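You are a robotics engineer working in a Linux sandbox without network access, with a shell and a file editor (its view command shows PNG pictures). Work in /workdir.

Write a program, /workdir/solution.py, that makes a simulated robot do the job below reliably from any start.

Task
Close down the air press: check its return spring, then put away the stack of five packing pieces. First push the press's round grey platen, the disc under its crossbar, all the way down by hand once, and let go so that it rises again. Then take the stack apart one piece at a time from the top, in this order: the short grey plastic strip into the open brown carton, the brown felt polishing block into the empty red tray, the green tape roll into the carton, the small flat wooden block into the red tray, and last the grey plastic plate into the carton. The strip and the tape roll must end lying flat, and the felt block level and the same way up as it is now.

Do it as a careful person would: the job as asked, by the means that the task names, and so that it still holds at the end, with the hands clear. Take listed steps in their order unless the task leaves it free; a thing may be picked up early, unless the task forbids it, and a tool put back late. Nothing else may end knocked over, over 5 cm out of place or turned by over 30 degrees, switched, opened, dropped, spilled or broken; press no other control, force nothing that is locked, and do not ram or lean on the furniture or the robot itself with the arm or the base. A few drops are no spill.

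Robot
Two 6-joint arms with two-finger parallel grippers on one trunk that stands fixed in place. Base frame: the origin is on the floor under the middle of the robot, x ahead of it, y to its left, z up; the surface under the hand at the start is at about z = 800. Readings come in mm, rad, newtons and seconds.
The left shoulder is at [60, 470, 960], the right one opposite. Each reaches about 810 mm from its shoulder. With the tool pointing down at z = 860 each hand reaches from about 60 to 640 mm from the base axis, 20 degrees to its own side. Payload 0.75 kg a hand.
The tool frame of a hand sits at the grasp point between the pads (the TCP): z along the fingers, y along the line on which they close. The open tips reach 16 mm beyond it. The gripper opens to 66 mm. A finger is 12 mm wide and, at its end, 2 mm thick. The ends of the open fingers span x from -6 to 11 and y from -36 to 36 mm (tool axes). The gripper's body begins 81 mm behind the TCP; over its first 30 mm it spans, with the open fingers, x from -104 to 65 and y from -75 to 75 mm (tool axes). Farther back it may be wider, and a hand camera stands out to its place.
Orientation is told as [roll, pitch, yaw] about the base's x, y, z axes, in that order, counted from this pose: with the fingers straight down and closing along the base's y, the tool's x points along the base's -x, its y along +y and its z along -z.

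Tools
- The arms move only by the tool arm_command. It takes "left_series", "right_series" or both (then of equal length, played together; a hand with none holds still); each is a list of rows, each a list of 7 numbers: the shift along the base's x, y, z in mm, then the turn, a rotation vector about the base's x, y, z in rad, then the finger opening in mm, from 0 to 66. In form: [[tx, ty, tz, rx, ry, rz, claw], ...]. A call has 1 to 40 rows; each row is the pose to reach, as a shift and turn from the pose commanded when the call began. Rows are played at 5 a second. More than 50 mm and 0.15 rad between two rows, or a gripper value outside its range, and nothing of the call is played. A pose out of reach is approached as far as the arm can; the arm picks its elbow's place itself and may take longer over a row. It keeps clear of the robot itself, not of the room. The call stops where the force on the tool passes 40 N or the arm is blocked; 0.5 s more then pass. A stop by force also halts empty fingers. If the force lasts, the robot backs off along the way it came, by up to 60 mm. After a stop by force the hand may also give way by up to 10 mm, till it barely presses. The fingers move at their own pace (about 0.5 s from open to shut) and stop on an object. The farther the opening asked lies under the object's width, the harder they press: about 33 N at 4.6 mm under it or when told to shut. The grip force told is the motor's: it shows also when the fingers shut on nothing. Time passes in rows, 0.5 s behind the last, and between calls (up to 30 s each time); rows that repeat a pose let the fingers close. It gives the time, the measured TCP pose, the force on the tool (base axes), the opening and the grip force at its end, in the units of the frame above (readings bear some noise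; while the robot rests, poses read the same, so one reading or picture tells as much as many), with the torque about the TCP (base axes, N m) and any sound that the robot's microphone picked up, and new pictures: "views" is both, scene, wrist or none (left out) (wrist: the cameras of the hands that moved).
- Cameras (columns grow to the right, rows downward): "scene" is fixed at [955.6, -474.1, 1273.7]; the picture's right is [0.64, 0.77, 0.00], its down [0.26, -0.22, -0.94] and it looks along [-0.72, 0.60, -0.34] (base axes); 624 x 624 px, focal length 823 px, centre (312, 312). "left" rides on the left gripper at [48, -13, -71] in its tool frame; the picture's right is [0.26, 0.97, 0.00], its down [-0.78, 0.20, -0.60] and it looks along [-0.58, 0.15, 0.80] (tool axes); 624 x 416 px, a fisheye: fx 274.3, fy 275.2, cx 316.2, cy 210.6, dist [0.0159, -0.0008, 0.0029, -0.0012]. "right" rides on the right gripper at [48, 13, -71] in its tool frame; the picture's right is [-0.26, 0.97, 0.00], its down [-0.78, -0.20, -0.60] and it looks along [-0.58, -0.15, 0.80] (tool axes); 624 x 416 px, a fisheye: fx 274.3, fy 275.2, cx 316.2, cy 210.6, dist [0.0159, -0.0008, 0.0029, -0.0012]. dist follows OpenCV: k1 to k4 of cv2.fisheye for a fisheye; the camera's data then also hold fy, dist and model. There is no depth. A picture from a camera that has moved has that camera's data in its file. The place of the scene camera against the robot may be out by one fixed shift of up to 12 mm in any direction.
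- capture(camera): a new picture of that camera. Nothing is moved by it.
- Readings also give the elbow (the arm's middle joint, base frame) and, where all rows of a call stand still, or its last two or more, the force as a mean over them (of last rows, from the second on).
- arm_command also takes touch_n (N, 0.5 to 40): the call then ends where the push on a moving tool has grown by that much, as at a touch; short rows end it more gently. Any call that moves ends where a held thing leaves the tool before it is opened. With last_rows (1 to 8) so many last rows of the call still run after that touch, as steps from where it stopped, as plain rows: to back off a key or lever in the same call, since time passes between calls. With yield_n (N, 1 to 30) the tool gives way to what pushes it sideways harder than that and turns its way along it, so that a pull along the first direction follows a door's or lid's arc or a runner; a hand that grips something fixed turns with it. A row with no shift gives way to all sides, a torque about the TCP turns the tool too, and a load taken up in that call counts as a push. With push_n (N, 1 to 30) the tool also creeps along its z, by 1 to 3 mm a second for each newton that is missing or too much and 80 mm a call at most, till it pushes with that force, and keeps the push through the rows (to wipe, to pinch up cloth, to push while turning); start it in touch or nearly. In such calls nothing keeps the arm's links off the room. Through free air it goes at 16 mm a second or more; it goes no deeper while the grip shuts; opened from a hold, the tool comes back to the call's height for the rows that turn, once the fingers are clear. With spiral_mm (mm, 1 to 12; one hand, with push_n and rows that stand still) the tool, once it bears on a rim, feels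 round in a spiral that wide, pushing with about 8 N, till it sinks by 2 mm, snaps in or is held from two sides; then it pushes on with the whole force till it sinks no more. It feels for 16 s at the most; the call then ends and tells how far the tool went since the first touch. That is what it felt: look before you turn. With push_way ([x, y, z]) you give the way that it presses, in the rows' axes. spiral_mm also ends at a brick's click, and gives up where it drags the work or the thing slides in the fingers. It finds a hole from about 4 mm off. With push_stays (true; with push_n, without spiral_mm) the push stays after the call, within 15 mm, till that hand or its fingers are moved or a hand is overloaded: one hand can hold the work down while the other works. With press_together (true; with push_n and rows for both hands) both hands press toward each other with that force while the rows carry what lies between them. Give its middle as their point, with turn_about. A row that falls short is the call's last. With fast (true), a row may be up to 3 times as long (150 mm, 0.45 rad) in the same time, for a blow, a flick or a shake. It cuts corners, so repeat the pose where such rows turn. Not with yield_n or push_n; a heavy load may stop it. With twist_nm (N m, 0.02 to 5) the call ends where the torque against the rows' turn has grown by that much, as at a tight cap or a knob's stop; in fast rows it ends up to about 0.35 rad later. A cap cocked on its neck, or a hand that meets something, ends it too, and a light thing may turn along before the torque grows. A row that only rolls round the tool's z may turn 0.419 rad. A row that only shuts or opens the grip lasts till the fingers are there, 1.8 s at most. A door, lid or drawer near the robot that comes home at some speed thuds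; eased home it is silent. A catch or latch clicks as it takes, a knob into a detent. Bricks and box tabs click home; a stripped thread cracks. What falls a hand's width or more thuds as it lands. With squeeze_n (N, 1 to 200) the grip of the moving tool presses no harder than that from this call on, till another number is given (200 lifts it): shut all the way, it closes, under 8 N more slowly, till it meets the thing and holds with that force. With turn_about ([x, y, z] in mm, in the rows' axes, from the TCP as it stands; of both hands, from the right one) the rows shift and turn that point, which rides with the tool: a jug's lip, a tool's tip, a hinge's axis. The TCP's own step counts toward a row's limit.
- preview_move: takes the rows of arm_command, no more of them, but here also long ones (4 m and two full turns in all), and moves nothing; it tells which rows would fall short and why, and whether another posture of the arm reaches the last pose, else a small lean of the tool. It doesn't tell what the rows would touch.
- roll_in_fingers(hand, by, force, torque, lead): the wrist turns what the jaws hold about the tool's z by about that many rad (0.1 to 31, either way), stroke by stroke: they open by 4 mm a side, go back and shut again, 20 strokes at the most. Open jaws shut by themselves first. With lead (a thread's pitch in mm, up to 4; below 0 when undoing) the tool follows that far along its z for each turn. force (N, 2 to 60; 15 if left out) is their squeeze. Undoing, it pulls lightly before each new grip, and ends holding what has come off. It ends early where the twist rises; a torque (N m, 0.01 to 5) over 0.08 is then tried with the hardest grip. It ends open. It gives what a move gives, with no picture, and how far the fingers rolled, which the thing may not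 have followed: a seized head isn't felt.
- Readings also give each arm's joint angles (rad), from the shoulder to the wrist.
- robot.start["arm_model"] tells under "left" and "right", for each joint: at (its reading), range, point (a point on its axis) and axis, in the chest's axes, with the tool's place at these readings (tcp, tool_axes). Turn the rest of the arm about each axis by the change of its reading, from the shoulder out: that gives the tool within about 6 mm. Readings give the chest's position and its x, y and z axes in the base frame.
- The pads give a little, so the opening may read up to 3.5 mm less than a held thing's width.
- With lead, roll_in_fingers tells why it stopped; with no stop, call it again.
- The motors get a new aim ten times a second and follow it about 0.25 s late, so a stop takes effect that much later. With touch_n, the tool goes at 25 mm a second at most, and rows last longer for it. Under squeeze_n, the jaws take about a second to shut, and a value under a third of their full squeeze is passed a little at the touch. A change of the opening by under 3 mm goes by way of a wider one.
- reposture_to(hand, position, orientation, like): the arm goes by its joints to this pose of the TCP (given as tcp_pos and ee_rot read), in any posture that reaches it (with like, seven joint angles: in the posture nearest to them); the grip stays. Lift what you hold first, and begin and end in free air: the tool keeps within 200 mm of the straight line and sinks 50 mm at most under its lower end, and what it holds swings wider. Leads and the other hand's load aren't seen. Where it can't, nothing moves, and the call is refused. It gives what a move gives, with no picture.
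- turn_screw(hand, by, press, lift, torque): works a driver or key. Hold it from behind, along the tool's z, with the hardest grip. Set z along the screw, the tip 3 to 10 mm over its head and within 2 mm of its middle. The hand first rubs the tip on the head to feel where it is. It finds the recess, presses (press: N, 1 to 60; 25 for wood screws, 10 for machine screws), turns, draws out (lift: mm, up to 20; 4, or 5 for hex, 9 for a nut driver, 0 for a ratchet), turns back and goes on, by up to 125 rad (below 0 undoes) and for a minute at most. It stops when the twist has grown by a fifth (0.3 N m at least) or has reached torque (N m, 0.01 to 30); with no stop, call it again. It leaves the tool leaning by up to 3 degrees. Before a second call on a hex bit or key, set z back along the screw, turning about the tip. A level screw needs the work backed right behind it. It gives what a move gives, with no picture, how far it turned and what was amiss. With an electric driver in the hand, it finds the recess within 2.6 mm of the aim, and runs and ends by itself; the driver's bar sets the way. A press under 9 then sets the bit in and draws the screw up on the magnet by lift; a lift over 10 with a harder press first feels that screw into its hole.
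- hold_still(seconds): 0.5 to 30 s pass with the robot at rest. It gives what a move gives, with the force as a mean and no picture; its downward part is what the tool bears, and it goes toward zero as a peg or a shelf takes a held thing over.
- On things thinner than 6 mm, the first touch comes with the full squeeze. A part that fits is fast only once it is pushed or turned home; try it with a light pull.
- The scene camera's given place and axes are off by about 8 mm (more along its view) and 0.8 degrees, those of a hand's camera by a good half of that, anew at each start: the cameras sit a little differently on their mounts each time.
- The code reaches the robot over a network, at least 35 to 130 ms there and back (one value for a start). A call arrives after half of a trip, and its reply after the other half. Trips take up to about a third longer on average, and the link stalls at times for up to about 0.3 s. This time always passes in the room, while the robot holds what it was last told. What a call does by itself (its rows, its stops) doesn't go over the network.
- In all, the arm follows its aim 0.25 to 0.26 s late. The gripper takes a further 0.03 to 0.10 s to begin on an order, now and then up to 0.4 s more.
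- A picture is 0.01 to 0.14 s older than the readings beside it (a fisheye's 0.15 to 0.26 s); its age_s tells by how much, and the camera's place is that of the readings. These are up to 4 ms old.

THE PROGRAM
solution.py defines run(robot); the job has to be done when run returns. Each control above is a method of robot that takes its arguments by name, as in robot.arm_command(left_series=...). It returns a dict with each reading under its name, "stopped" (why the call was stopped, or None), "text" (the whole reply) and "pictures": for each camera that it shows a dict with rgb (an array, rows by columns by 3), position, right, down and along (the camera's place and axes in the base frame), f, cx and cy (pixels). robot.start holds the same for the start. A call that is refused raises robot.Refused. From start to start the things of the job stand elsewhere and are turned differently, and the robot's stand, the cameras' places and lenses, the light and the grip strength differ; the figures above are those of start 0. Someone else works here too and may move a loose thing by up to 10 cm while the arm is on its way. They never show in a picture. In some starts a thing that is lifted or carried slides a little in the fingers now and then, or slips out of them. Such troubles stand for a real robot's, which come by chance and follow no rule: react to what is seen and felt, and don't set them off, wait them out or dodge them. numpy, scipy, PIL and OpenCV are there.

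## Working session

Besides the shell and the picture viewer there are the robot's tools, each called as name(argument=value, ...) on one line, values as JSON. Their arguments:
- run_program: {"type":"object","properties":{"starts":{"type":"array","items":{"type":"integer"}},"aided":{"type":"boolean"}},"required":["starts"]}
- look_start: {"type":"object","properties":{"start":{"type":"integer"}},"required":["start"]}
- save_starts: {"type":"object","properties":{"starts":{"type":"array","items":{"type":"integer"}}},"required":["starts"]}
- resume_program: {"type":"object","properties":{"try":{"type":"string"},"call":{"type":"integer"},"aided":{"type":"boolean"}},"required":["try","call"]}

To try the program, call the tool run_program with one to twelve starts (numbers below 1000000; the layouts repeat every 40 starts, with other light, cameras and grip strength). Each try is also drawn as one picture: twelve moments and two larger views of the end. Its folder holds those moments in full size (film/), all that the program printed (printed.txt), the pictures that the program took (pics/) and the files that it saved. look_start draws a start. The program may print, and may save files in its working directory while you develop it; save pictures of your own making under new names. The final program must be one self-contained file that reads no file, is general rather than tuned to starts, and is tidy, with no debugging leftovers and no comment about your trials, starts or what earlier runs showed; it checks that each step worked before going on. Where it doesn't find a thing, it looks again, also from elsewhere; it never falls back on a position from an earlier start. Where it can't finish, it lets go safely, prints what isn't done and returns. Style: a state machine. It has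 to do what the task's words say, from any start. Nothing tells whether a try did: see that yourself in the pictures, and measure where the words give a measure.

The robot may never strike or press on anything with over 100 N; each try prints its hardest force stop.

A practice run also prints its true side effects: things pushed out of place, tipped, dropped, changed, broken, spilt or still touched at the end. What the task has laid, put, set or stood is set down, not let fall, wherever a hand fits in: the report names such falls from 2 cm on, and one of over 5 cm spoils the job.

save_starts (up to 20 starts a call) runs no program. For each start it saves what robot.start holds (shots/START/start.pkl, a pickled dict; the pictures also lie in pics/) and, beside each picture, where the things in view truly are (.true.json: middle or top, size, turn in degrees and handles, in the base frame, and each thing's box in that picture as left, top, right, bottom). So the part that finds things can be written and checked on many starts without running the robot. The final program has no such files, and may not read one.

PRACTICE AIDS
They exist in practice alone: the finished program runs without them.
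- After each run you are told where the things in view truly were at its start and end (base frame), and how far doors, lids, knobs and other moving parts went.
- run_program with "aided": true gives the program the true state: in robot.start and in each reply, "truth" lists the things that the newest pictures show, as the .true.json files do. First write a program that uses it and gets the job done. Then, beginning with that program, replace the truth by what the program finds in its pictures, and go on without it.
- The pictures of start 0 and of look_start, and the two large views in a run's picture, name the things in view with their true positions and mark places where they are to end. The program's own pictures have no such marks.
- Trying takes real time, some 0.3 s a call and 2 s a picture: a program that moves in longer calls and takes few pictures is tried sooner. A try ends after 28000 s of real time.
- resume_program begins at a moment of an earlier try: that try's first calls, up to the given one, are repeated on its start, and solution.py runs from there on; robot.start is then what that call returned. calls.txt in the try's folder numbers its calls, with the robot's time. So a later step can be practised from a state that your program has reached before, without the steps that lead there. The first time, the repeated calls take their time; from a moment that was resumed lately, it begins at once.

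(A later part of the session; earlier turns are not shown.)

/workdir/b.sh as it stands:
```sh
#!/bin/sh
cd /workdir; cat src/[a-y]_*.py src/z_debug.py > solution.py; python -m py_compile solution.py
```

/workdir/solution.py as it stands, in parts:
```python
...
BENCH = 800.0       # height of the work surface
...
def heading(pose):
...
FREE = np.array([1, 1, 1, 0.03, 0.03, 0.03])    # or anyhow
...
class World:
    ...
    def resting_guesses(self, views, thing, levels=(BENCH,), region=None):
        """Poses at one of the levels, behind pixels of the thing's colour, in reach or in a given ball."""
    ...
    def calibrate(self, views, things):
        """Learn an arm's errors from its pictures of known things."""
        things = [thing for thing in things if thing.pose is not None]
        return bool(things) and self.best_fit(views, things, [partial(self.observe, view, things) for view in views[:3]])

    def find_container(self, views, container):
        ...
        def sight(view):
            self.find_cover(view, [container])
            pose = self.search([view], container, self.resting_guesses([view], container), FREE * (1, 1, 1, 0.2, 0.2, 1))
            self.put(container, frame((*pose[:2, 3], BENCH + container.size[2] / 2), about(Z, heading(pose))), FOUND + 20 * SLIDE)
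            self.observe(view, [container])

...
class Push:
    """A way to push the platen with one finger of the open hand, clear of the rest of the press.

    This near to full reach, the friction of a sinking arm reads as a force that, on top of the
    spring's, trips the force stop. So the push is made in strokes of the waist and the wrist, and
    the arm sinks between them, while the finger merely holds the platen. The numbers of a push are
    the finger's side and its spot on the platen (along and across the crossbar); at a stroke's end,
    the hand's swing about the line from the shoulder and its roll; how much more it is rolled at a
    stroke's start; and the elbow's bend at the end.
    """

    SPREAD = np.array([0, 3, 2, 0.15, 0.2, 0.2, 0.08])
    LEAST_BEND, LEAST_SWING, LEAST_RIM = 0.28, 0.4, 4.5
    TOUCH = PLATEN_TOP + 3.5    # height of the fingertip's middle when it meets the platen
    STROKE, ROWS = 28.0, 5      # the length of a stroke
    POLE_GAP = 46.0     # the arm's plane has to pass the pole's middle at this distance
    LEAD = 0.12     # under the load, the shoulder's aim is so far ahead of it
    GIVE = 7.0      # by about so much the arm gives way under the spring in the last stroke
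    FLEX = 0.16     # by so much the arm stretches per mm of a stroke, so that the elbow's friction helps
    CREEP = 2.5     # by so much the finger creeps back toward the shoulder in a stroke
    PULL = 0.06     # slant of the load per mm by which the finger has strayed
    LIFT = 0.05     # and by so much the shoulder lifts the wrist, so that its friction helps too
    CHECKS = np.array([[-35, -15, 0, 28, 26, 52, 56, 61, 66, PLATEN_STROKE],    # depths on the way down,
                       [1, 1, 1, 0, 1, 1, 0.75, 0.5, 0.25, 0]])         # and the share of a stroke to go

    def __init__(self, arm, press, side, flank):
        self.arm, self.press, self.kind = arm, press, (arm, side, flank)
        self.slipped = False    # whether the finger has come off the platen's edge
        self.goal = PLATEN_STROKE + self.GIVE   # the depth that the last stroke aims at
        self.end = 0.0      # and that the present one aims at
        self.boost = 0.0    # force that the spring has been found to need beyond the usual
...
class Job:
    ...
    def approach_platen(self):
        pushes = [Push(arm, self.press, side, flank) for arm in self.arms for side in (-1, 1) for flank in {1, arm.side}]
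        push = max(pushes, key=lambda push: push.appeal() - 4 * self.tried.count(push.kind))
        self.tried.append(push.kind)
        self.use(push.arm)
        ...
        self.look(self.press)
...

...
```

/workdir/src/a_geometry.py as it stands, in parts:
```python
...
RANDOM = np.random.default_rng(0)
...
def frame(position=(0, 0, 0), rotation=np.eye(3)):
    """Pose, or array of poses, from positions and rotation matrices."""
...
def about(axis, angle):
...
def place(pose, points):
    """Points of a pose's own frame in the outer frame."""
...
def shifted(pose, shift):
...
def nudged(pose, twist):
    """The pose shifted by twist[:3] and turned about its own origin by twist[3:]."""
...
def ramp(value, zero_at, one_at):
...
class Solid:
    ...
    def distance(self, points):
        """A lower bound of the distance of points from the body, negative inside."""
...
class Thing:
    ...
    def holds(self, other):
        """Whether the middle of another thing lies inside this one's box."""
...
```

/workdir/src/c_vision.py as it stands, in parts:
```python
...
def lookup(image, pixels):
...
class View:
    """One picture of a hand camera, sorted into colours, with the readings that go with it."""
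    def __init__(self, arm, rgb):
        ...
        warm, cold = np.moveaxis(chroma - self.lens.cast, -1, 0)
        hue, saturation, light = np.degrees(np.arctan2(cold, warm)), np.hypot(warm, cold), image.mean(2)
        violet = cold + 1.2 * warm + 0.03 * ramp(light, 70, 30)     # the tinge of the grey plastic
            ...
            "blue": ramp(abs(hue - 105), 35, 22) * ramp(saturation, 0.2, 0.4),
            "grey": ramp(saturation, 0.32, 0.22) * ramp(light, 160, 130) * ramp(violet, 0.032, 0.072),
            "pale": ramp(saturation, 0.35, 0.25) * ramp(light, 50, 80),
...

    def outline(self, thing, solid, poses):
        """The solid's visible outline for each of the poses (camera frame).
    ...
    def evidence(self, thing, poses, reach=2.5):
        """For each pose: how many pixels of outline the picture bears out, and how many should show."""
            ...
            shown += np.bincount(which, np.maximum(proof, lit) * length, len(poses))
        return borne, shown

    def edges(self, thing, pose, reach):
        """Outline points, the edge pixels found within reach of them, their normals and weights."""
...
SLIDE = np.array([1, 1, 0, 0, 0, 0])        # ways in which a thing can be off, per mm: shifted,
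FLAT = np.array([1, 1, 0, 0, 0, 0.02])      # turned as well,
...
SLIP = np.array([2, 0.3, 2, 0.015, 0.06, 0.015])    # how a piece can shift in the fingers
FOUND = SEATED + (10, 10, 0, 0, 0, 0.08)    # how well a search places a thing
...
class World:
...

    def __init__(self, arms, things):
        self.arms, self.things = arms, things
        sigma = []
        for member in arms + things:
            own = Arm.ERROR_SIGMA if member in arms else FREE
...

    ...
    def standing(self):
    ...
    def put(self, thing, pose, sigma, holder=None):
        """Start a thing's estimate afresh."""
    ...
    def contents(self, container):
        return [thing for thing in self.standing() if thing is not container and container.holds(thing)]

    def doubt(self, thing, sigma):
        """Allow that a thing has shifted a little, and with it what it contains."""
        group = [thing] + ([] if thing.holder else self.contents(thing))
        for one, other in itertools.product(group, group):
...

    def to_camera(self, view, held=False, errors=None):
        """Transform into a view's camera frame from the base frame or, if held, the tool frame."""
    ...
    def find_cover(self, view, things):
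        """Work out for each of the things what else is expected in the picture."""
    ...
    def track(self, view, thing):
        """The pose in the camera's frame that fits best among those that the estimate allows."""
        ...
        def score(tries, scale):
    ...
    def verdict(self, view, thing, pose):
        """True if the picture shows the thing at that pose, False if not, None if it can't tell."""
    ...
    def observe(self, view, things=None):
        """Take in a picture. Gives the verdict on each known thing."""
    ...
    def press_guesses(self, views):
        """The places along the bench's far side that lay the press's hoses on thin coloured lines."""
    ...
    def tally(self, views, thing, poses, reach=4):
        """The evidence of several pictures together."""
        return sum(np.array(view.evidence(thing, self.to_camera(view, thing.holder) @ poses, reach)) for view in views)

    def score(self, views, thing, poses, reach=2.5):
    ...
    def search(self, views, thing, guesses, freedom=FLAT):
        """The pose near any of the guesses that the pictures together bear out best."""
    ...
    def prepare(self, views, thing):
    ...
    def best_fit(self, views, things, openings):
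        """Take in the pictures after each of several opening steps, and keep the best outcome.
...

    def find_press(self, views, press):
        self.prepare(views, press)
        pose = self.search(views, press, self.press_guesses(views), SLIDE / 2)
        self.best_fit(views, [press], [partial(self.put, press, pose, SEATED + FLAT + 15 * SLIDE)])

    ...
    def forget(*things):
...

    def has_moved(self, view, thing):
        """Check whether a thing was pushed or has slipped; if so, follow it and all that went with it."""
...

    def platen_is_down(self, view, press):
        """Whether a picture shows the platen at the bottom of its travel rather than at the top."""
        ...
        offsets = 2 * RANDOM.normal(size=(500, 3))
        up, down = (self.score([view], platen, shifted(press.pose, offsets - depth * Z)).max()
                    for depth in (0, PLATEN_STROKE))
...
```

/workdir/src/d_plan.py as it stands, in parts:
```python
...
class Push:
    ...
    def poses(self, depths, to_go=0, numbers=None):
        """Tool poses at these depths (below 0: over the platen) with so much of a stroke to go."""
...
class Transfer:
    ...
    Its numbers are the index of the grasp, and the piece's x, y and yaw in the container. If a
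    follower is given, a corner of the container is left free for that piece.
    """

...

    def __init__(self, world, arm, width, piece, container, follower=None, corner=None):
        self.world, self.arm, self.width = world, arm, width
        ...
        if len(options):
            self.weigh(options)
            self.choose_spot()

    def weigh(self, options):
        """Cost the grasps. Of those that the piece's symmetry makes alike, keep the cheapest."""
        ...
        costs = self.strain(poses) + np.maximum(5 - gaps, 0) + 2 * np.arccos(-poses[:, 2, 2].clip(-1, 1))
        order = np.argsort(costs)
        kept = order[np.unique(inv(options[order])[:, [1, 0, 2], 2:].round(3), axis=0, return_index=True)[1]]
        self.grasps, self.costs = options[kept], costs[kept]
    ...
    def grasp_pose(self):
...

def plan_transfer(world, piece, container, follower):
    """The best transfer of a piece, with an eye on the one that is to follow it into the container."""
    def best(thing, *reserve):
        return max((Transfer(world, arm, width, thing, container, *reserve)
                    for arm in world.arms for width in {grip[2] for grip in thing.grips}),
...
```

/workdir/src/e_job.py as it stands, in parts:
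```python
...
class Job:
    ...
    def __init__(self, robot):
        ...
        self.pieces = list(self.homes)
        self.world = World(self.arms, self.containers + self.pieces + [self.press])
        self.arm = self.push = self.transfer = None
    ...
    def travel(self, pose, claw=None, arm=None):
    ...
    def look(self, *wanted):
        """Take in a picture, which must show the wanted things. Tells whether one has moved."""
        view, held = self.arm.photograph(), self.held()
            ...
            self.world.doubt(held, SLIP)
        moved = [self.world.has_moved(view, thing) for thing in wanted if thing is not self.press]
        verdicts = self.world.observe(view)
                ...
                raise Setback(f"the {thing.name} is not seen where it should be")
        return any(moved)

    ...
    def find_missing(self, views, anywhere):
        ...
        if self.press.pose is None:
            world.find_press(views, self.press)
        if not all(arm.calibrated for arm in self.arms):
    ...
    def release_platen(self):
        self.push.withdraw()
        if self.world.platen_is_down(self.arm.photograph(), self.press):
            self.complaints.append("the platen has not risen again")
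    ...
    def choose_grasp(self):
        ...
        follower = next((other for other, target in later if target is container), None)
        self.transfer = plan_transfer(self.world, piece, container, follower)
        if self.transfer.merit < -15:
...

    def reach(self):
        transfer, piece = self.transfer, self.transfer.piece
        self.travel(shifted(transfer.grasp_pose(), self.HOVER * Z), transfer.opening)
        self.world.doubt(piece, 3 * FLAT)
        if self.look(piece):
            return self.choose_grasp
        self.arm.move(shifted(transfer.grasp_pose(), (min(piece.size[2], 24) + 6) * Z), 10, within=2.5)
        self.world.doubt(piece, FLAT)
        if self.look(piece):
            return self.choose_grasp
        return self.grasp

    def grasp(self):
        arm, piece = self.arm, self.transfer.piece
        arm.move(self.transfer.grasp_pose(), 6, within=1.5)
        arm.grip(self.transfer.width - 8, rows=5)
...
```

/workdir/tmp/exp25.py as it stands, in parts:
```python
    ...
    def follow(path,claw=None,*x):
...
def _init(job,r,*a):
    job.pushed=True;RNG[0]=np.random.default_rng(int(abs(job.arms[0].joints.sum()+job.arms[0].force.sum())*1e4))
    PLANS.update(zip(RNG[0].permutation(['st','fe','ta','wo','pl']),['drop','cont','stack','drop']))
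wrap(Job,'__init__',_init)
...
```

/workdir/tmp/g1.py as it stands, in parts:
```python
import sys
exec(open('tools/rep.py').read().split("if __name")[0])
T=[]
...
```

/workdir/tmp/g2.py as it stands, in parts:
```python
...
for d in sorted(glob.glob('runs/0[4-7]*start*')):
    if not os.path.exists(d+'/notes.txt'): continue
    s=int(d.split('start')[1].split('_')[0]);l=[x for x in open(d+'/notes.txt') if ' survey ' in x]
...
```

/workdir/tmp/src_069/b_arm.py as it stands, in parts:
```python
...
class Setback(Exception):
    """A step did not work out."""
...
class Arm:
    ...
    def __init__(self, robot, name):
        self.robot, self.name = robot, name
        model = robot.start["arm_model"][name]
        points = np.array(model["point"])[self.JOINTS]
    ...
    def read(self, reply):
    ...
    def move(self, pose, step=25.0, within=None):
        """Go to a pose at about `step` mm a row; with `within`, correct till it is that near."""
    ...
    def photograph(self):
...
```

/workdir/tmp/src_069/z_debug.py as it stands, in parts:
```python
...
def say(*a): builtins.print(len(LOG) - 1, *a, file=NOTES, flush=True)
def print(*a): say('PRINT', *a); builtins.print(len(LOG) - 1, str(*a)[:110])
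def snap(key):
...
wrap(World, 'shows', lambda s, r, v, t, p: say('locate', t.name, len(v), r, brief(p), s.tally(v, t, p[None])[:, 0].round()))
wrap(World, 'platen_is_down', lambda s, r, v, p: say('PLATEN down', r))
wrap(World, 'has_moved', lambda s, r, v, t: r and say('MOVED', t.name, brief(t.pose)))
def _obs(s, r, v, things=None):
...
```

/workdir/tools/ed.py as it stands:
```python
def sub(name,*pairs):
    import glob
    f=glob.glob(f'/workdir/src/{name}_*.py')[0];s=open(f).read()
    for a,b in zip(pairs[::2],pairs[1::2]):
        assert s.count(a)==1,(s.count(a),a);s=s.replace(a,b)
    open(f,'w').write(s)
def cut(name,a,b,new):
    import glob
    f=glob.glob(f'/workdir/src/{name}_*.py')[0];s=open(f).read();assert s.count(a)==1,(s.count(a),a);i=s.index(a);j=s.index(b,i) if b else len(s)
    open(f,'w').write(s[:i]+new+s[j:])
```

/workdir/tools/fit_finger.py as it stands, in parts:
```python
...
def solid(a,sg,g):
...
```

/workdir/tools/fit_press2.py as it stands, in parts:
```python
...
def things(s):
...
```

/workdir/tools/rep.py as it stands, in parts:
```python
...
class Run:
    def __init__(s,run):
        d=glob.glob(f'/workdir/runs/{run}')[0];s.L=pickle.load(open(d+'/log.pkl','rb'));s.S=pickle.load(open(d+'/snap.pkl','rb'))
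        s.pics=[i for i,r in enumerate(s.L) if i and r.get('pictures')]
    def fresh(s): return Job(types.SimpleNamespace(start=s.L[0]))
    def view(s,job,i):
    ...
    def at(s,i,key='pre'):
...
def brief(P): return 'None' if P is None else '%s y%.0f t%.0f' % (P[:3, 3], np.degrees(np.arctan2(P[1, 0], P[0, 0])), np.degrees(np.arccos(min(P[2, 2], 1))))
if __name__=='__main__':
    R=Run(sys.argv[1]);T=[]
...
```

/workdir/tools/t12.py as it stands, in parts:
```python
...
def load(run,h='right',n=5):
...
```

View /workdir/tmp/a.png

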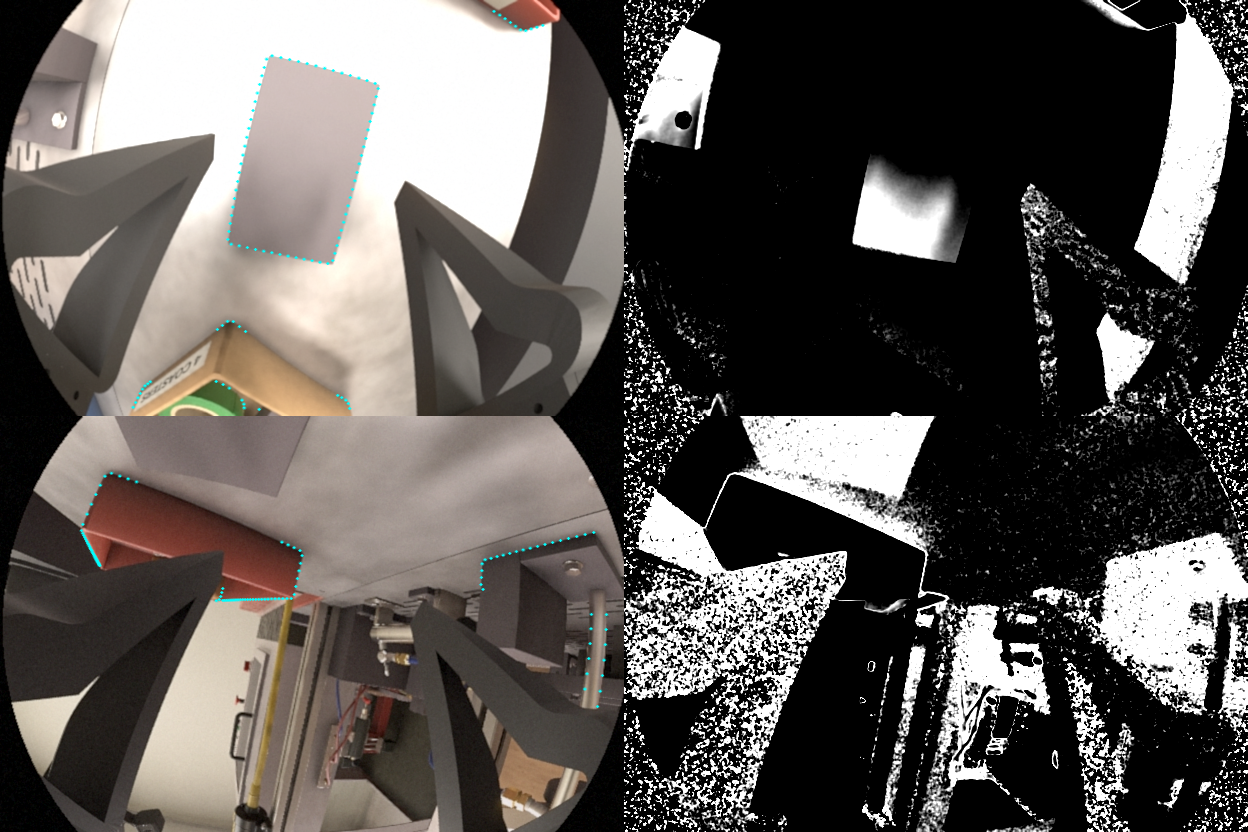

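```bash
cd /workdir && cat > tmp/g4.py <<'E'
import sys,os
exec(open('tools/rep.py').read().split("if __name")[0])
D=[]
for d in sorted(glob.glob('runs/069*')+glob.glob('runs/07[01]*')+glob.glob('runs/06[4-7]_start*')):
    if not os.path.exists(d+'/snap.pkl'): continue
    R=Run(d[5:]);piece=None
    if 'arm_model' not in R.L[0] or len(R.L[0]['pictures'])<2: continue
    job=R.fresh();w=job.world
    for l in open(d+'/notes.txt'):
        n,k,*r=l.split() if len(l.split())>1 else ('','')
        if k=='PLAN': piece=r[0][:2]
        if k=='look' and piece and (int(n),'post') in R.S:
            i=int(n);s=R.S[i,'post']
            for a,e,c in zip(w.arms,s['errors'],s['cast']): a.errors=e;a.lens.cast=c
            for t,p,h in zip(w.things,s['poses'],s['holders']): t.pose=p;t.holder=next((a for a in w.arms if a.name==h),None)
            v=R.view(job,i);t=next(t for t in w.things if t.name[:2]==piece)
            for t in (t,job.homes[t]):
                if t.pose is None: continue
                w.find_cover(v,[t]);P=(w.to_camera(v,t.holder)@t.pose)[None];b,sh=np.ravel(v.evidence(t,P))
                if sh>150:
                    _,_,px,out,ln=v.outline(t,t.looks[0],P);im=cv2.GaussianBlur(v.rgb.astype('f4'),(0,0),.7)
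                    D.append(dict(run=d[5:],i=i,name=t.name,b=b,s=sh,inner=lookup(im,px-2.5*out),outer=lookup(im,px+2.5*out),ln=ln,cast=v.lens.cast,held=bool(t.holder)))
pickle.dump(D,open('tmp/g4.pkl','wb'))
for nm in sorted({x['name'] for x in D}):
    E=sorted([x for x in D if x['name']==nm],key=lambda x:x['b']/x['s'])
    print(nm,len(E),np.percentile([100*x['b']/x['s'] for x in E],[2,10,50]),'light',np.percentile([np.percentile(x['inner'].max(1),80) for x in E if len(x['ln'])],[2,50,90,98,100]),' '.join('%s:%d=%.2f'%(x['run'].replace('_start','/'),x['i'],x['b']/x['s']) for x in E[:9]))
E
time python tmp/g4.py
```

```text
carton 587 [85.5 92.9 98.6] light [116.2 159.5 188.8 208.5 242.6] 071/344:88=0.03 071/344:82=0.03 071/344:84=0.04 066/259:105=0.65 064/259:124=0.70 071/333:38=0.75 066/259:66=0.76 064/259:70=0.77 066/259:149=0.80
felt block 308 [77.7 85.  92.2] light [106.1 149.1 189.9 205.1 224.6] 071/330:47=0.02 071/344:53=0.70 071/346:54=0.72 064/243:66=0.76 071/333:55=0.76 064/243:68=0.77 071/333:60=0.78 071/332:57=0.78 064/244:61=0.79
plate 294 [68.4 82.6 91.3] light [ 72.  102.2 123.2 149.5 211.5] 071/337:246=0.20 071/337:185=0.23 071/337:153=0.28 071/337:169=0.31 071/337:230=0.35 071/336:163=0.66 071/330:133=0.69 071/336:154=0.70 069/302:147=0.72
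red tray 432 [77.1 86.8 95.5] light [106.6 154.6 182.5 204.5 252.5] 071/330:107=0.00 071/330:105=0.05 071/330:111=0.06 071/333:124=0.27 070/324:126=0.70 064/249:118=0.74 064/244:107=0.75 064/245:144=0.76 069/303:118=0.77
strip 313 [52.5 80.3 93.7] light [ 63.7  93.5 113.6 134.4 190.4] 070/321:79=0.03 070/320:84=0.11 070/320:100=0.15 070/320:118=0.18 070/320:68=0.23 070/320:52=0.34 069/307:57=0.51 071/341:25=0.58 071/330:27=0.58
tape roll 342 [60.5 74.3 94.7] light [ 73.9 122.8 154.4 175.8 204.5] 069/322:109=0.50 069/307:104=0.57 064/241:96=0.58 069/303:105=0.58 070/324:113=0.59 069/305:105=0.60 069/302:108=0.60 066/287:104=0.61 069/304:112=0.61
wooden block 320 [77.1 91.2 99.1] light [124.8 182.3 212.8 229.7 254. ] 071/346:134=0.23 066/294:139=0.27 066/294:123=0.50 066/294:119=0.62 066/294:121=0.65 066/294:129=0.73 066/294:132=0.75 071/346:131=0.80 064/240:115=0.89
real	4m31.582s
user	6m46.983s
sys	0m2.894s
```

```bash
cd /workdir && cat > tmp/g5.py <<'E'
exec(open('tools/dev.py').read())
D=pickle.load(open('tmp/g4.pkl','rb'))
def feats(im,cast):
    w,c=(np.log(im[:,::2]+8)-np.log(im[:,1:2]+8)-cast).T;return w,c,np.hypot(w,c),im.mean(1),im.max(1)
def grey(im,cast,k):
    w,c,s,l,m=feats(im,cast);v=c+1.2*w+.03*ramp(l,70,30)
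    if k==0: return ramp(s,.32,.22)*ramp(l,160,130)*ramp(v,.032,.072)
    if k==1: return ramp(s,.32,.22)*ramp(m,245,225)*ramp(v,.032,.072)
    if k==2: return ramp(s,.32,.22)*ramp(l,215,190)*ramp(v,.032,.072)
    if k==3: return ramp(s,.32,.22)*ramp(m,245,225)*ramp(v,.03,.06)
for nm in ('plate','strip'):
  E=[x for x in D if x['name']==nm and not x['run'].startswith('070_start32')]
  for k in range(4):
    r=np.array([np.average(grey(x['inner'],x['cast'],k)*(1-grey(x['outer'],x['cast'],k)),weights=x['ln']) for x in E]);o=np.array([np.average(grey(x['outer'],x['cast'],k),weights=x['ln']) for x in E]);print(nm,k,np.sort(100*r)[:12],np.percentile(100*r,[10,50]),'outer',np.percentile(100*o,[50,90,99,100]))
for nm in ('wooden block','plate','strip','red tray','carton'):
  for x in sorted([x for x in D if x['name']==nm and len(x['ln']) and (x['b']>.3*x['s'] or nm=='plate')],key=lambda x:-np.percentile(x['inner'].max(1),80))[:5]: print(nm,x['run'],x['i'],'%.2f'%(x['b']/x['s']),np.percentile(x['inner'],80,axis=0),x['cast']*100)
E
python tmp/g5.py
```

```text
plate 0 [21.6 24.5 29.2 32.  36.7 47.6 55.9 59.3 59.7 64.7 65.  66.6] [71.3 85.7] outer [ 7.  20.2 33.5 42.7]
plate 1 [47.6 55.9 56.8 60.7 64.7 65.  66.6 67.  67.  67.8 68.2 68.3] [73.1 86.1] outer [ 7.2 20.2 33.5 42.7]
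plate 2 [47.6 55.9 56.8 60.7 64.7 65.  66.6 67.  67.  67.8 68.2 68.3] [72.6 86.1] outer [ 7.2 20.2 33.5 42.7]
plate 3 [52.1 55.4 56.4 61.2 62.  64.2 64.3 65.7 67.1 67.6 68.2 68.7] [73.9 87.7] outer [ 8.5 23.1 36.4 43.5]
strip 0 [48.9 53.6 57.4 62.2 66.7 66.9 67.8 70.7 70.8 71.8 72.1 72.3] [79.4 92.3] outer [ 1.7  7.8 16.  46.4]
strip 1 [48.9 53.6 57.4 62.2 66.7 66.7 66.9 70.8 70.8 71.8 72.1 72.3] [79.4 92.4] outer [ 1.7  7.8 16.  46.4]
strip 2 [48.9 53.6 57.4 62.2 66.7 66.7 66.9 70.8 70.8 71.8 72.1 72.3] [79.4 92.4] outer [ 1.7  7.8 16.  46.4]
strip 3 [49.6 57.9 58.4 59.2 67.6 67.7 69.  70.2 73.4 74.4 74.9 75.1] [81.9 95.2] outer [ 2.2  9.4 20.4 50.4]
wooden block 066_start286 122 0.94 [252.1 205.6 151. ] [ 8.1 -9.2]
wooden block 066_start286 104 0.97 [243.9 197.5 142.5] [ 8.1 -9.2]
wooden block 064_start245 144 0.99 [239.5 194.9 142.7] [ 7.9 -7. ]
wooden block 069_start306 113 0.99 [234.2 188.2 132.2] [  9.3 -10.6]
wooden block 071_start340 131 0.96 [231.9 191.9 144.6] [ 7.1 -4.8]
plate 071_start337 246 0.20 [211.5 192.4 187.3] [ 7.7 -8.6]
plate 071_start337 153 0.28 [202.9 182.8 176.8] [ 7.7 -8.6]
plate 071_start337 185 0.23 [202.  185.4 178.5] [ 7.7 -8.6]
plate 071_start337 169 0.31 [196.  177.6 171.3] [ 7.7 -8.6]
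plate 071_start337 230 0.35 [192.  173.6 168.4] [ 7.7 -8.6]
strip 070_start320 52 0.34 [190.4 184.6 182.1] [ 5.5 -3.8]
strip 071_start336 24 0.93 [138.5 126.1 130.1] [ 5.8 -1.3]
strip 066_start296 51 0.95 [135.6 118.9 114.1] [10.3 -7.9]
strip 069_start307 52 0.72 [130.7 122.5 121.8] [ 6.2 -4.9]
strip 066_start296 42 0.96 [130.6 114.  109.7] [10.3 -7.9]
red tray 066_start286 74 0.98 [227.7 114.2  94.8] [ 8.1 -9.2]
red tray 066_start286 113 1.00 [217.5 117.6  99.4] [ 8.1 -9.2]
red tray 066_start286 122 1.00 [210.1 114.   96.1] [ 8.1 -9.2]
red tray 066_start286 69 1.00 [208.6 107.5  91.6] [ 8.1 -9.2]
red tray 069_start306 81 0.95 [206.9 110.7  92. ] [  9.3 -10.6]
carton 071_start337 123 0.96 [242.6 191.4 136.4] [ 7.7 -8.6]
carton 071_start337 118 1.00 [236.5 183.  128.2] [ 7.7 -8.6]
carton 069_start323 116 0.99 [233.4 181.5 124.2] [  8.4 -10.5]
carton 071_start337 127 1.00 [233.3 181.3 125.6] [ 7.7 -8.6]
carton 071_start331 143 0.98 [231.7 188.4 138.6] [ 4.1 -4.9]
```

```bash
cd /workdir && cat > tmp/g6.py <<'E'
import sys
exec(open('tools/rep.py').read().split("if __name")[0])
for r,i,k in (('066_start286',122,5),('066_start286',104,5),('064_start245',144,5),('071_start337',153,6),('071_start337',123,1),('066_start286',74,0),('066_start286',74,3),('066_start286',69,3)):
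    R=Run(r);job,w,v=R.at(i,'post');t=w.things[k];o=[]
    for g in (1,1.1,1.2,1.3,1.45):
        u=View(v.arm,(v.rgb*g*1.).clip(0,255).astype('u1'));u.cover=v.cover;b,s=w.tally([u],t,t.pose[None],2.5).ravel();o.append(100*b/s)
    print(t.name,np.array(o))
R=Run('071_start332');job,w,v=R.at(172,'pre');t=w.things[6];print(w.has_moved(v,t),brief(t.pose),w.observe(v).get(t))
E
python tmp/g6.py; cat > tmp/e.py <<'E'
from ed import *
sub('c','''        hue, saturation, light =''','''        warm = np.where(image[..., 0] > 248, np.maximum(warm, -0.75 * cold), warm)      # glare clips the red first
        hue, saturation, light =''','ramp(light, 160, 130)','ramp(image.max(2), 245, 225)',
'''        """The evidence of several pictures together."""
        return sum(np.array(view.evidence(thing, self.to_camera(view, thing.holder) @ poses, reach)) for view in views)
''','''        """The evidence of several pictures together. None counts for a loose thing inside the press."""
        evidence = sum(view.evidence(thing, self.to_camera(view, thing.holder) @ poses, reach) for view in views)
        if thing.colour and not thing.holder and self.press.pose is not None:
            middles = place(inv(self.press.pose), poses[:, :3, 3])
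            evidence[0] *= np.min([solid.distance(middles) for solid in self.press.body], axis=0) > -3
        return evidence
''','''        return borne, shown

''','''        return np.array([borne, shown])

''','''    def __init__(self, arms, things):
        self.arms, self.things = arms, things
        sigma = []
        for member in arms + things:''','''    def __init__(self, arms, loose, press):
        self.arms, self.things, self.press = arms, loose + [press], press
        sigma = []
        for member in arms + self.things:''','''    def find_press(self, views, press):
        self.prepare(views, press)
        pose = self.search(views, press, self.press_guesses(views), SLIDE / 2)
        self.best_fit(views, [press], [partial(self.put, press, pose,''','''    def find_press(self, views):
        self.prepare(views, self.press)
        pose = self.search(views, self.press, self.press_guesses(views), SLIDE / 2)
        self.best_fit(views, [self.press], [partial(self.put, self.press, pose,''',
'def platen_is_down(self, view, press)','def platen_is_down(self, view)','shifted(press.pose, offsets','shifted(self.press.pose, offsets')
sub('e','self.containers + self.pieces + [self.press])','self.containers + self.pieces, self.press)','find_press(views, self.press)','find_press(views)','self.arm.photograph(), self.press)','self.arm.photograph())',
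'''plan_transfer(self.world, piece, container, follower)''','''plan_transfer(self.world, piece, container, follower, variety=3 * (self.setbacks > 1))''')
sub('d','''    follower is given, a corner of the container is left free for that piece.
''','''    follower is given, a corner of the container is left free for that piece. Variety is a random
    cost laid on the grasps, so that one that keeps failing isn't chosen again and again.
''','''piece, container, follower=None, corner=None):''','''piece, container, variety, follower=None, corner=None):''','self.weigh(options)','self.weigh(options, variety)','def weigh(self, options)','def weigh(self, options, variety)',
'''        order = np.argsort(costs)
''','''        costs += variety * (1 + poses[:, :3, 0] @ about(Z, RANDOM.uniform(0, 2 * np.pi))[0])
        order = np.argsort(costs)
''','def plan_transfer(world, piece, container, follower)','def plan_transfer(world, piece, container, follower, variety)','thing, container, *reserve)','thing, container, variety, *reserve)')
sub('z','lambda s, r, v, p: say(\'PLATEN','lambda s, r, v: say(\'PLATEN')
sub('e','variety=3 *','variety=2 *')
E
PYTHONPATH=tools python tmp/e.py; python tmp/g6.py
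```

```text
wooden block [94.3 59.5 13.5  1.7  0. ]
wooden block [97.5 83.1 15.   0.2  0.1]
wooden block [99.4 97.3 55.7 31.8 30. ]
plate [27.8 20.5 15.7 10.2  3. ]
carton [95.7 93.7 62.8 62.3 48.2]
red tray [98.2 98.2 98.2 98.2 97.3]
felt block [94.2 93.9 93.8 93.6 93.5]
felt block [94.7 94.8 94.8 94.8 94. ]
True [566.8 -82.2 807.5] y90 t0 True
wooden block [98.4 99.8 99.4 85.  36.7]
wooden block [97.7 98.8 99.6 97.5 59.5]
wooden block [ 99.4 100.  100.   99.8  79.6]
plate [95.4 95.2 63.6 47.7 30.8]
carton [95.7 95.7 95.2 95.6 84.3]
red tray [98.2 98.2 98.2 98.2 97.3]
felt block [94.2 93.9 93.8 93.6 93.5]
felt block [94.7 94.8 94.8 94.8 95. ]
True [413.3 -75.7 807.5] y88 t0 True
```

```bash
cd /workdir && cat > tmp/e.py <<'E'
from ed import *
sub('c','np.maximum(warm, -0.75 * cold), warm)      # glare clips the red first','np.maximum(warm, -0.75 * cold).clip(0), warm)  # red clipped by glare','ramp(image.max(2), 245, 225)','ramp(image[..., 1], 245, 230)')
E
PYTHONPATH=tools python tmp/e.py; python tmp/g6.py | sed -n 1,5p; python - <<'E'
import pickle,numpy as np
D=pickle.load(open('tmp/g4.pkl','rb'))
for nm in ('strip','felt block','tape roll','plate'):
  for h in (0,1):
    E=sorted([x for x in D if x['name']==nm and x['held']==h and x['b']>.4*x['s']],key=lambda x:x['b']/x['s'])
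    print(nm,h,len(E),' '.join('%s:%d=%.2f/%d'%(x['run'].replace('_start','/'),x['i'],x['b']/x['s'],x['s']) for x in E[:6]))
E
python - <<'E'
import glob,re
# inspect looks: last look before 'laid'
R=[]
for f in sorted(glob.glob('/workdir/runs/069*/notes.txt')+glob.glob('/workdir/runs/07*/notes.txt')+glob.glob('/workdir/runs/06[4-7]*/notes.txt')):
    for l in open(f):
        w=l.split()
        if len(w)<2: continue
        if w[1]=='PLAN': p=w[2][:2]
        if w[1]=='look': last=l
        if w[1]=='laid':
            m=re.search(p+r':(\d+)/(\d+)',last);R.append((p,int(m[1])/int(m[2]),int(m[2]),f[14:26],w[0]))
print(len(R));print([(r[0],round(r[1],2),r[2],r[3],r[4]) for r in sorted(R,key=lambda r:r[1])[:6]]);print([(r[0],round(r[1],2),r[2]) for r in sorted(R,key=lambda r:r[2])[:6]])
E
```

```text
wooden block [98.4 99.8 99.4 85.  36.7]
wooden block [97.7 98.8 99.6 97.5 59.5]
wooden block [ 99.4 100.  100.   99.8  79.6]
plate [95.4 95.2 93.7 71.9 47.1]
carton [95.7 95.7 95.2 95.6 84.3]
strip 0 161 071/341:25=0.58/352 071/330:27=0.58/406 071/330:29=0.63/411 069/309:48=0.82/449 071/332:27=0.82/458 069/304:45=0.82/463
strip 1 146 069/307:57=0.51/166 070/329:40=0.70/373 069/291:53=0.72/385 069/307:52=0.72/377 064/245:88=0.73/391 071/331:44=0.73/330
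felt block 0 158 071/344:53=0.70/586 071/346:54=0.72/692 064/243:66=0.76/659 064/243:68=0.77/702 064/244:61=0.79/599 069/306:67=0.79/675
felt block 1 149 071/333:55=0.76/760 071/333:60=0.78/755 071/332:57=0.78/771 071/333:53=0.81/758 066/290:71=0.83/773 071/330:67=0.83/800
tape roll 0 169 069/322:113=0.72/340 071/338:119=0.72/326 071/331:152=0.74/382 071/337:127=0.74/403 066/298:102=0.75/346 066/294:104=0.76/379
tape roll 1 173 069/322:109=0.50/204 069/307:104=0.57/229 064/241:96=0.58/346 069/303:105=0.58/154 070/324:113=0.59/217 069/305:105=0.60/186
plate 0 149 071/330:129=0.76/627 069/301:138=0.79/552 071/336:167=0.80/455 064/252:139=0.80/556 070/329:134=0.81/624 071/336:149=0.82/659
plate 1 140 071/336:163=0.66/669 071/330:133=0.69/676 071/336:154=0.70/666 069/302:147=0.72/665 071/336:157=0.73/678 069/291:149=0.76/603
235
[('ta', 0.72, 318, '071_start338', '119'), ('ta', 0.72, 341, '069_start322', '113'), ('ta', 0.74, 383, '071_start331', '152'), ('ta', 0.74, 403, '071_start337', '127'), ('ta', 0.75, 346, '066_start298', '102'), ('ta', 0.77, 311, '070_start324', '117')]
[('ta', 1.0, 198), ('ta', 0.99, 224), ('ta', 1.0, 228), ('ta', 1.0, 234), ('wo', 1.0, 250), ('st', 1.0, 254)]
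```

```bash
cd /workdir && for a in "330 strip" "341 strip" "346 wood"; do set -- $a; grep -A9 "FAKEMOVE $2" runs/071_start$1/notes.txt | cut -c1-130; echo; done; python tools/rep.py 071_start330 24 27 29 34 2>&1 | tail -1
```

```text
22 FAKEMOVE strip true [ 361.6 -139.8  882. ] y89 t0 by [ 71.7 -10.6   0. ]
23 PLAN strip right w18 m4.6 [ 433.2 -150.1  895.5] y100 t17
25 MOVED strip [ 360.3 -138.8  882. ] y90 t90
25  look ca:178/178 st:268/279 fe!7/165 ta!0/342 pl!0/70 pr:232/372
25 PLAN strip right w16 m-7.8 [ 361.  -138.4  894.9] y89 t17
27  look ca:156/156 st:213/291 fe!140/552 ta!0/313 pl!0/241 pr:238/319
29  look ca:140/140 st:268/454 fe!157/580 ta!0/343 pl!0/288 pr:270/344
31  grasp w17.1 miss [ 0.2 -1.6 -0.7]
33  look ca:73/73 st:442/498 fe!101/516 ta!0/343 pl!0/221 pr:272/343 [-0.1 -0.  -1.9  2.2  4.2  1.3]
35  look ca:430/433 st:444/503 pr:48/70 [-0.3 -0.1 -1.7  2.3  4.3  1.3]

22 FAKEMOVE strip true [ 359.  -131.7  882. ] y90 t0 by [ 3.5 43.6  0. ]
23 PLAN strip right w18 m4.1 [362.8 -90.9 896. ] y97 t29
25  look ca:205/205 st:204/353 fe!14/243 ta!0/83
28 MOVED strip [ 362.  -129.3  882. ] y90 t180
28  look 
28 PRINT Setback in 'reach': the strip is not seen where it should be
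40 locate red tray 5 True [ 330.9 -280.1  816. ] y72 t0 [ 888. 1004.]
40 locate carton 5 True [409.2  49.7 822.5] y-5 t0 [965. 982.]
40 locate red tray 5 True [ 331.  -280.1  816. ] y72 t0 [ 889. 1005.]
40 locate carton 5 True [409.2  49.7 822.5] y-5 t0 [968. 983.]

126 FAKEMOVE wooden block true [363.5 -77.2 819. ] y-90 t0 by [-50.  49.   0.]
128 PLAN wooden block right w43 m9.2 [307.8 -29.2 832.9] y-170 t6
131 MOVED wooden block [376.6  85.5 819. ] y-70 t0
131  look fe:66/68 wo:151/189 pl!5/241
131 PLAN wooden block right w43 m-4.9 [373.7  86.3 835.2] y20 t23
134  look ca:446/469 st:137/137 ta:124/142 wo!102/308 pl!1/406
134 PRINT Setback in 'reach': the wooden block is not seen where it should be
146 locate red tray 5 True [ 318.2 -243.2  816. ] y6 t0 [1018. 1057.]
146 locate carton 5 True [395.8 144.3 822.5] y-160 t0 [747. 755.]
146 locate red tray 5 True [ 318.1 -243.1  816. ] y5 t0 [1019. 1057.]

KeyError: (24, 'pre')
```

```bash
cd /workdir && cat > tmp/e.py <<'E'
from ed import *
cut('c','    def has_moved(','    def platen_is_down','''    def follow(self, view, thing):
        """Follow a thing, with its contents, if it was pushed or has slipped. Gives how far it has gone."""
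        steps = RANDOM.normal(size=(5000, 6)).clip(-2, 2) * RANDOM.choice([0.12, 1, 1, 1, 1], (5000, 1))
        if thing.holder:
            guesses, freedom, sigma = nudged(thing.pose, 4 * SLIP * steps), SLIP / 2, 2 * SLIP
        else:
            rolled = thing.pose @ frame(rotation=RANDOM.choice(thing.beds, len(steps)))
            guesses, freedom, sigma = nudged(rolled, (45 * SLIDE + 15 * FLAT) * steps), FLAT, FOUND
        self.find_cover(view, [thing])
        camera = self.to_camera(view, thing.holder)
        here = inv(camera) @ self.track(view, thing)
        borne, shown = self.tally([view], thing, here[None], 2.5)[:, 0]
        if borne > max(0.85 * shown, self.IN_VIEW):
            return 0.0
        there = self.search([view], thing, guesses, freedom)
        old, new = self.score([view], thing, np.array([here, there]))
        if new < old + 0.15 * shown + 25 or not self.verdict(view, thing, camera @ there):
            return 0.0
        motion, distance = there @ inv(thing.pose), norm((there - thing.pose)[:3, 3])
        for member in [thing] + self.contents(thing):
            self.put(member, motion @ member.pose, sigma, thing.holder)
        return distance

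''')
sub('c','''        return [thing for thing in self.standing() if thing is not container and container.holds(thing)]''','''        others = [] if container.holder else self.standing()
        return [thing for thing in others if thing is not container and container.holds(thing)]''','[thing] + ([] if thing.holder else self.contents(thing))','[thing] + self.contents(thing)')
sub('e','Tells whether one has moved.','Gives how far they have jumped.','moved = [self.world.has_moved(view, thing) for thing in wanted if thing is not self.press]','jump = sum(self.world.follow(view, thing) for thing in wanted if thing is not self.press)','return any(moved)','return jump')
cut('e','    def reach(self)','    def grasp(self)','''    def reach(self):
        transfer, piece = self.transfer, self.transfer.piece
        self.travel(shifted(transfer.grasp_pose(), self.HOVER * Z), transfer.opening)
        self.world.doubt(piece, 3 * FLAT)
        jump = self.look(piece)
        if not jump:
            self.arm.move(shifted(transfer.grasp_pose(), (min(piece.size[2], 24) + 6) * Z), 10, within=2.5)
            self.world.doubt(piece, FLAT)
            jump = self.look(piece)
        if jump > 15:
            self.world.forget(*dict(self.steps))
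            raise Setback(f"the {piece.name} has been moved")
        return self.choose_grasp if jump else self.grasp

''')
sub('z',"'has_moved'","'follow'")
E
PYTHONPATH=tools python tmp/e.py; sed -i 's/has_moved/follow/' tmp/g6.py tmp/g3.py; python tmp/g6.py | tail -1; awk 'length>120{print FILENAME": "FNR": "length}' src/[a-e]*.py; python -m pyflakes --version; python -m pycodestyle --version; python -m ruff --version
```

```text
63.68091643689448 [413.3 -75.7 807.5] y88 t0 True
src/c_vision.py: 403: 121
src/c_vision.py: 409: 121
src/c_vision.py: 410: 130
src/e_job.py: 153: 121
python3.13: No module named pyflakes
python3.13: No module named pycodestyle
python3.13: No module named ruff
```

```bash
cd /workdir && cat > tmp/e.py <<'E'
from ed import *
sub('c','''        return bool(things) and self.best_fit(views, things, [partial(self.observe, view, things) for view in views[:3]])
''','''        openings = [partial(self.observe, view, things) for view in views[:3]]
        return bool(things) and self.best_fit(views, things, openings)
''','''            pose = self.search([view], container, self.resting_guesses([view], container), FREE * (1, 1, 1, 0.2, 0.2, 1))
            self.put(container, frame((*pose[:2, 3], BENCH + container.size[2] / 2), about(Z, heading(pose))), FOUND + 20 * SLIDE)
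''','''            guesses = self.resting_guesses([view], container)
            pose = self.search([view], container, guesses, FREE * (1, 1, 1, 0.2, 0.2, 1))
            upright = frame((*pose[:2, 3], BENCH + container.size[2] / 2), about(Z, heading(pose)))
            self.put(container, upright, FOUND + 20 * SLIDE)
''')
sub('e','''        pushes = [Push(arm, self.press, side, flank) for arm in self.arms for side in (-1, 1) for flank in {1, arm.side}]
''','''        pushes = [Push(arm, self.press, side, flank)
                  for arm in self.arms for side in (-1, 1) for flank in {1, arm.side}]
''')
sub('d','''    the arm sinks between them, while the finger merely holds the platen. The numbers of a push are
    the finger's side and its spot on the platen (along and across the crossbar); at a stroke's end,
    the hand's swing about the line from the shoulder and its roll; how much more it is rolled at a
    stroke's start; and the elbow's bend at the end.
''','''    the arm sinks between them, while the finger merely holds the platen.

    The side (1 or -1) tells which finger pushes, and the flank on which side of the crossbar. The
    numbers of a push are that side and the spot on the platen (along and across the crossbar); at a
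    stroke's end, the hand's swing about the line from the shoulder and its roll; how much more it
    is rolled at a stroke's start; and the elbow's bend at the end.
''','''    CREEP = 2.5     # by so much the finger creeps back toward the shoulder in a stroke
    PULL = 0.06     # slant of the load per mm by which the finger has strayed
    LIFT = 0.05     # and by so much the shoulder lifts the wrist, so that its friction helps too
''','''    LIFT = 0.05     # and by so much the shoulder lifts the wrist, so that its friction helps too
    CREEP = 2.5     # by so much the finger creeps back toward the shoulder in a stroke
    PULL = 0.06     # slant of the load per mm by which the finger has strayed
''')
E
PYTHONPATH=tools python tmp/e.py; sed -e 's/job.pushed=True;//' -e "s/\['drop','cont','stack','drop'\]/['drop','cont','stack']/" tmp/exp25.py > tmp/exp26.py; ./b.sh; cat tmp/exp26.py >> solution.py; python -m py_compile solution.py; rm -rf tmp/src_072; cp -r src tmp/src_072
```

```text
(no output)
```

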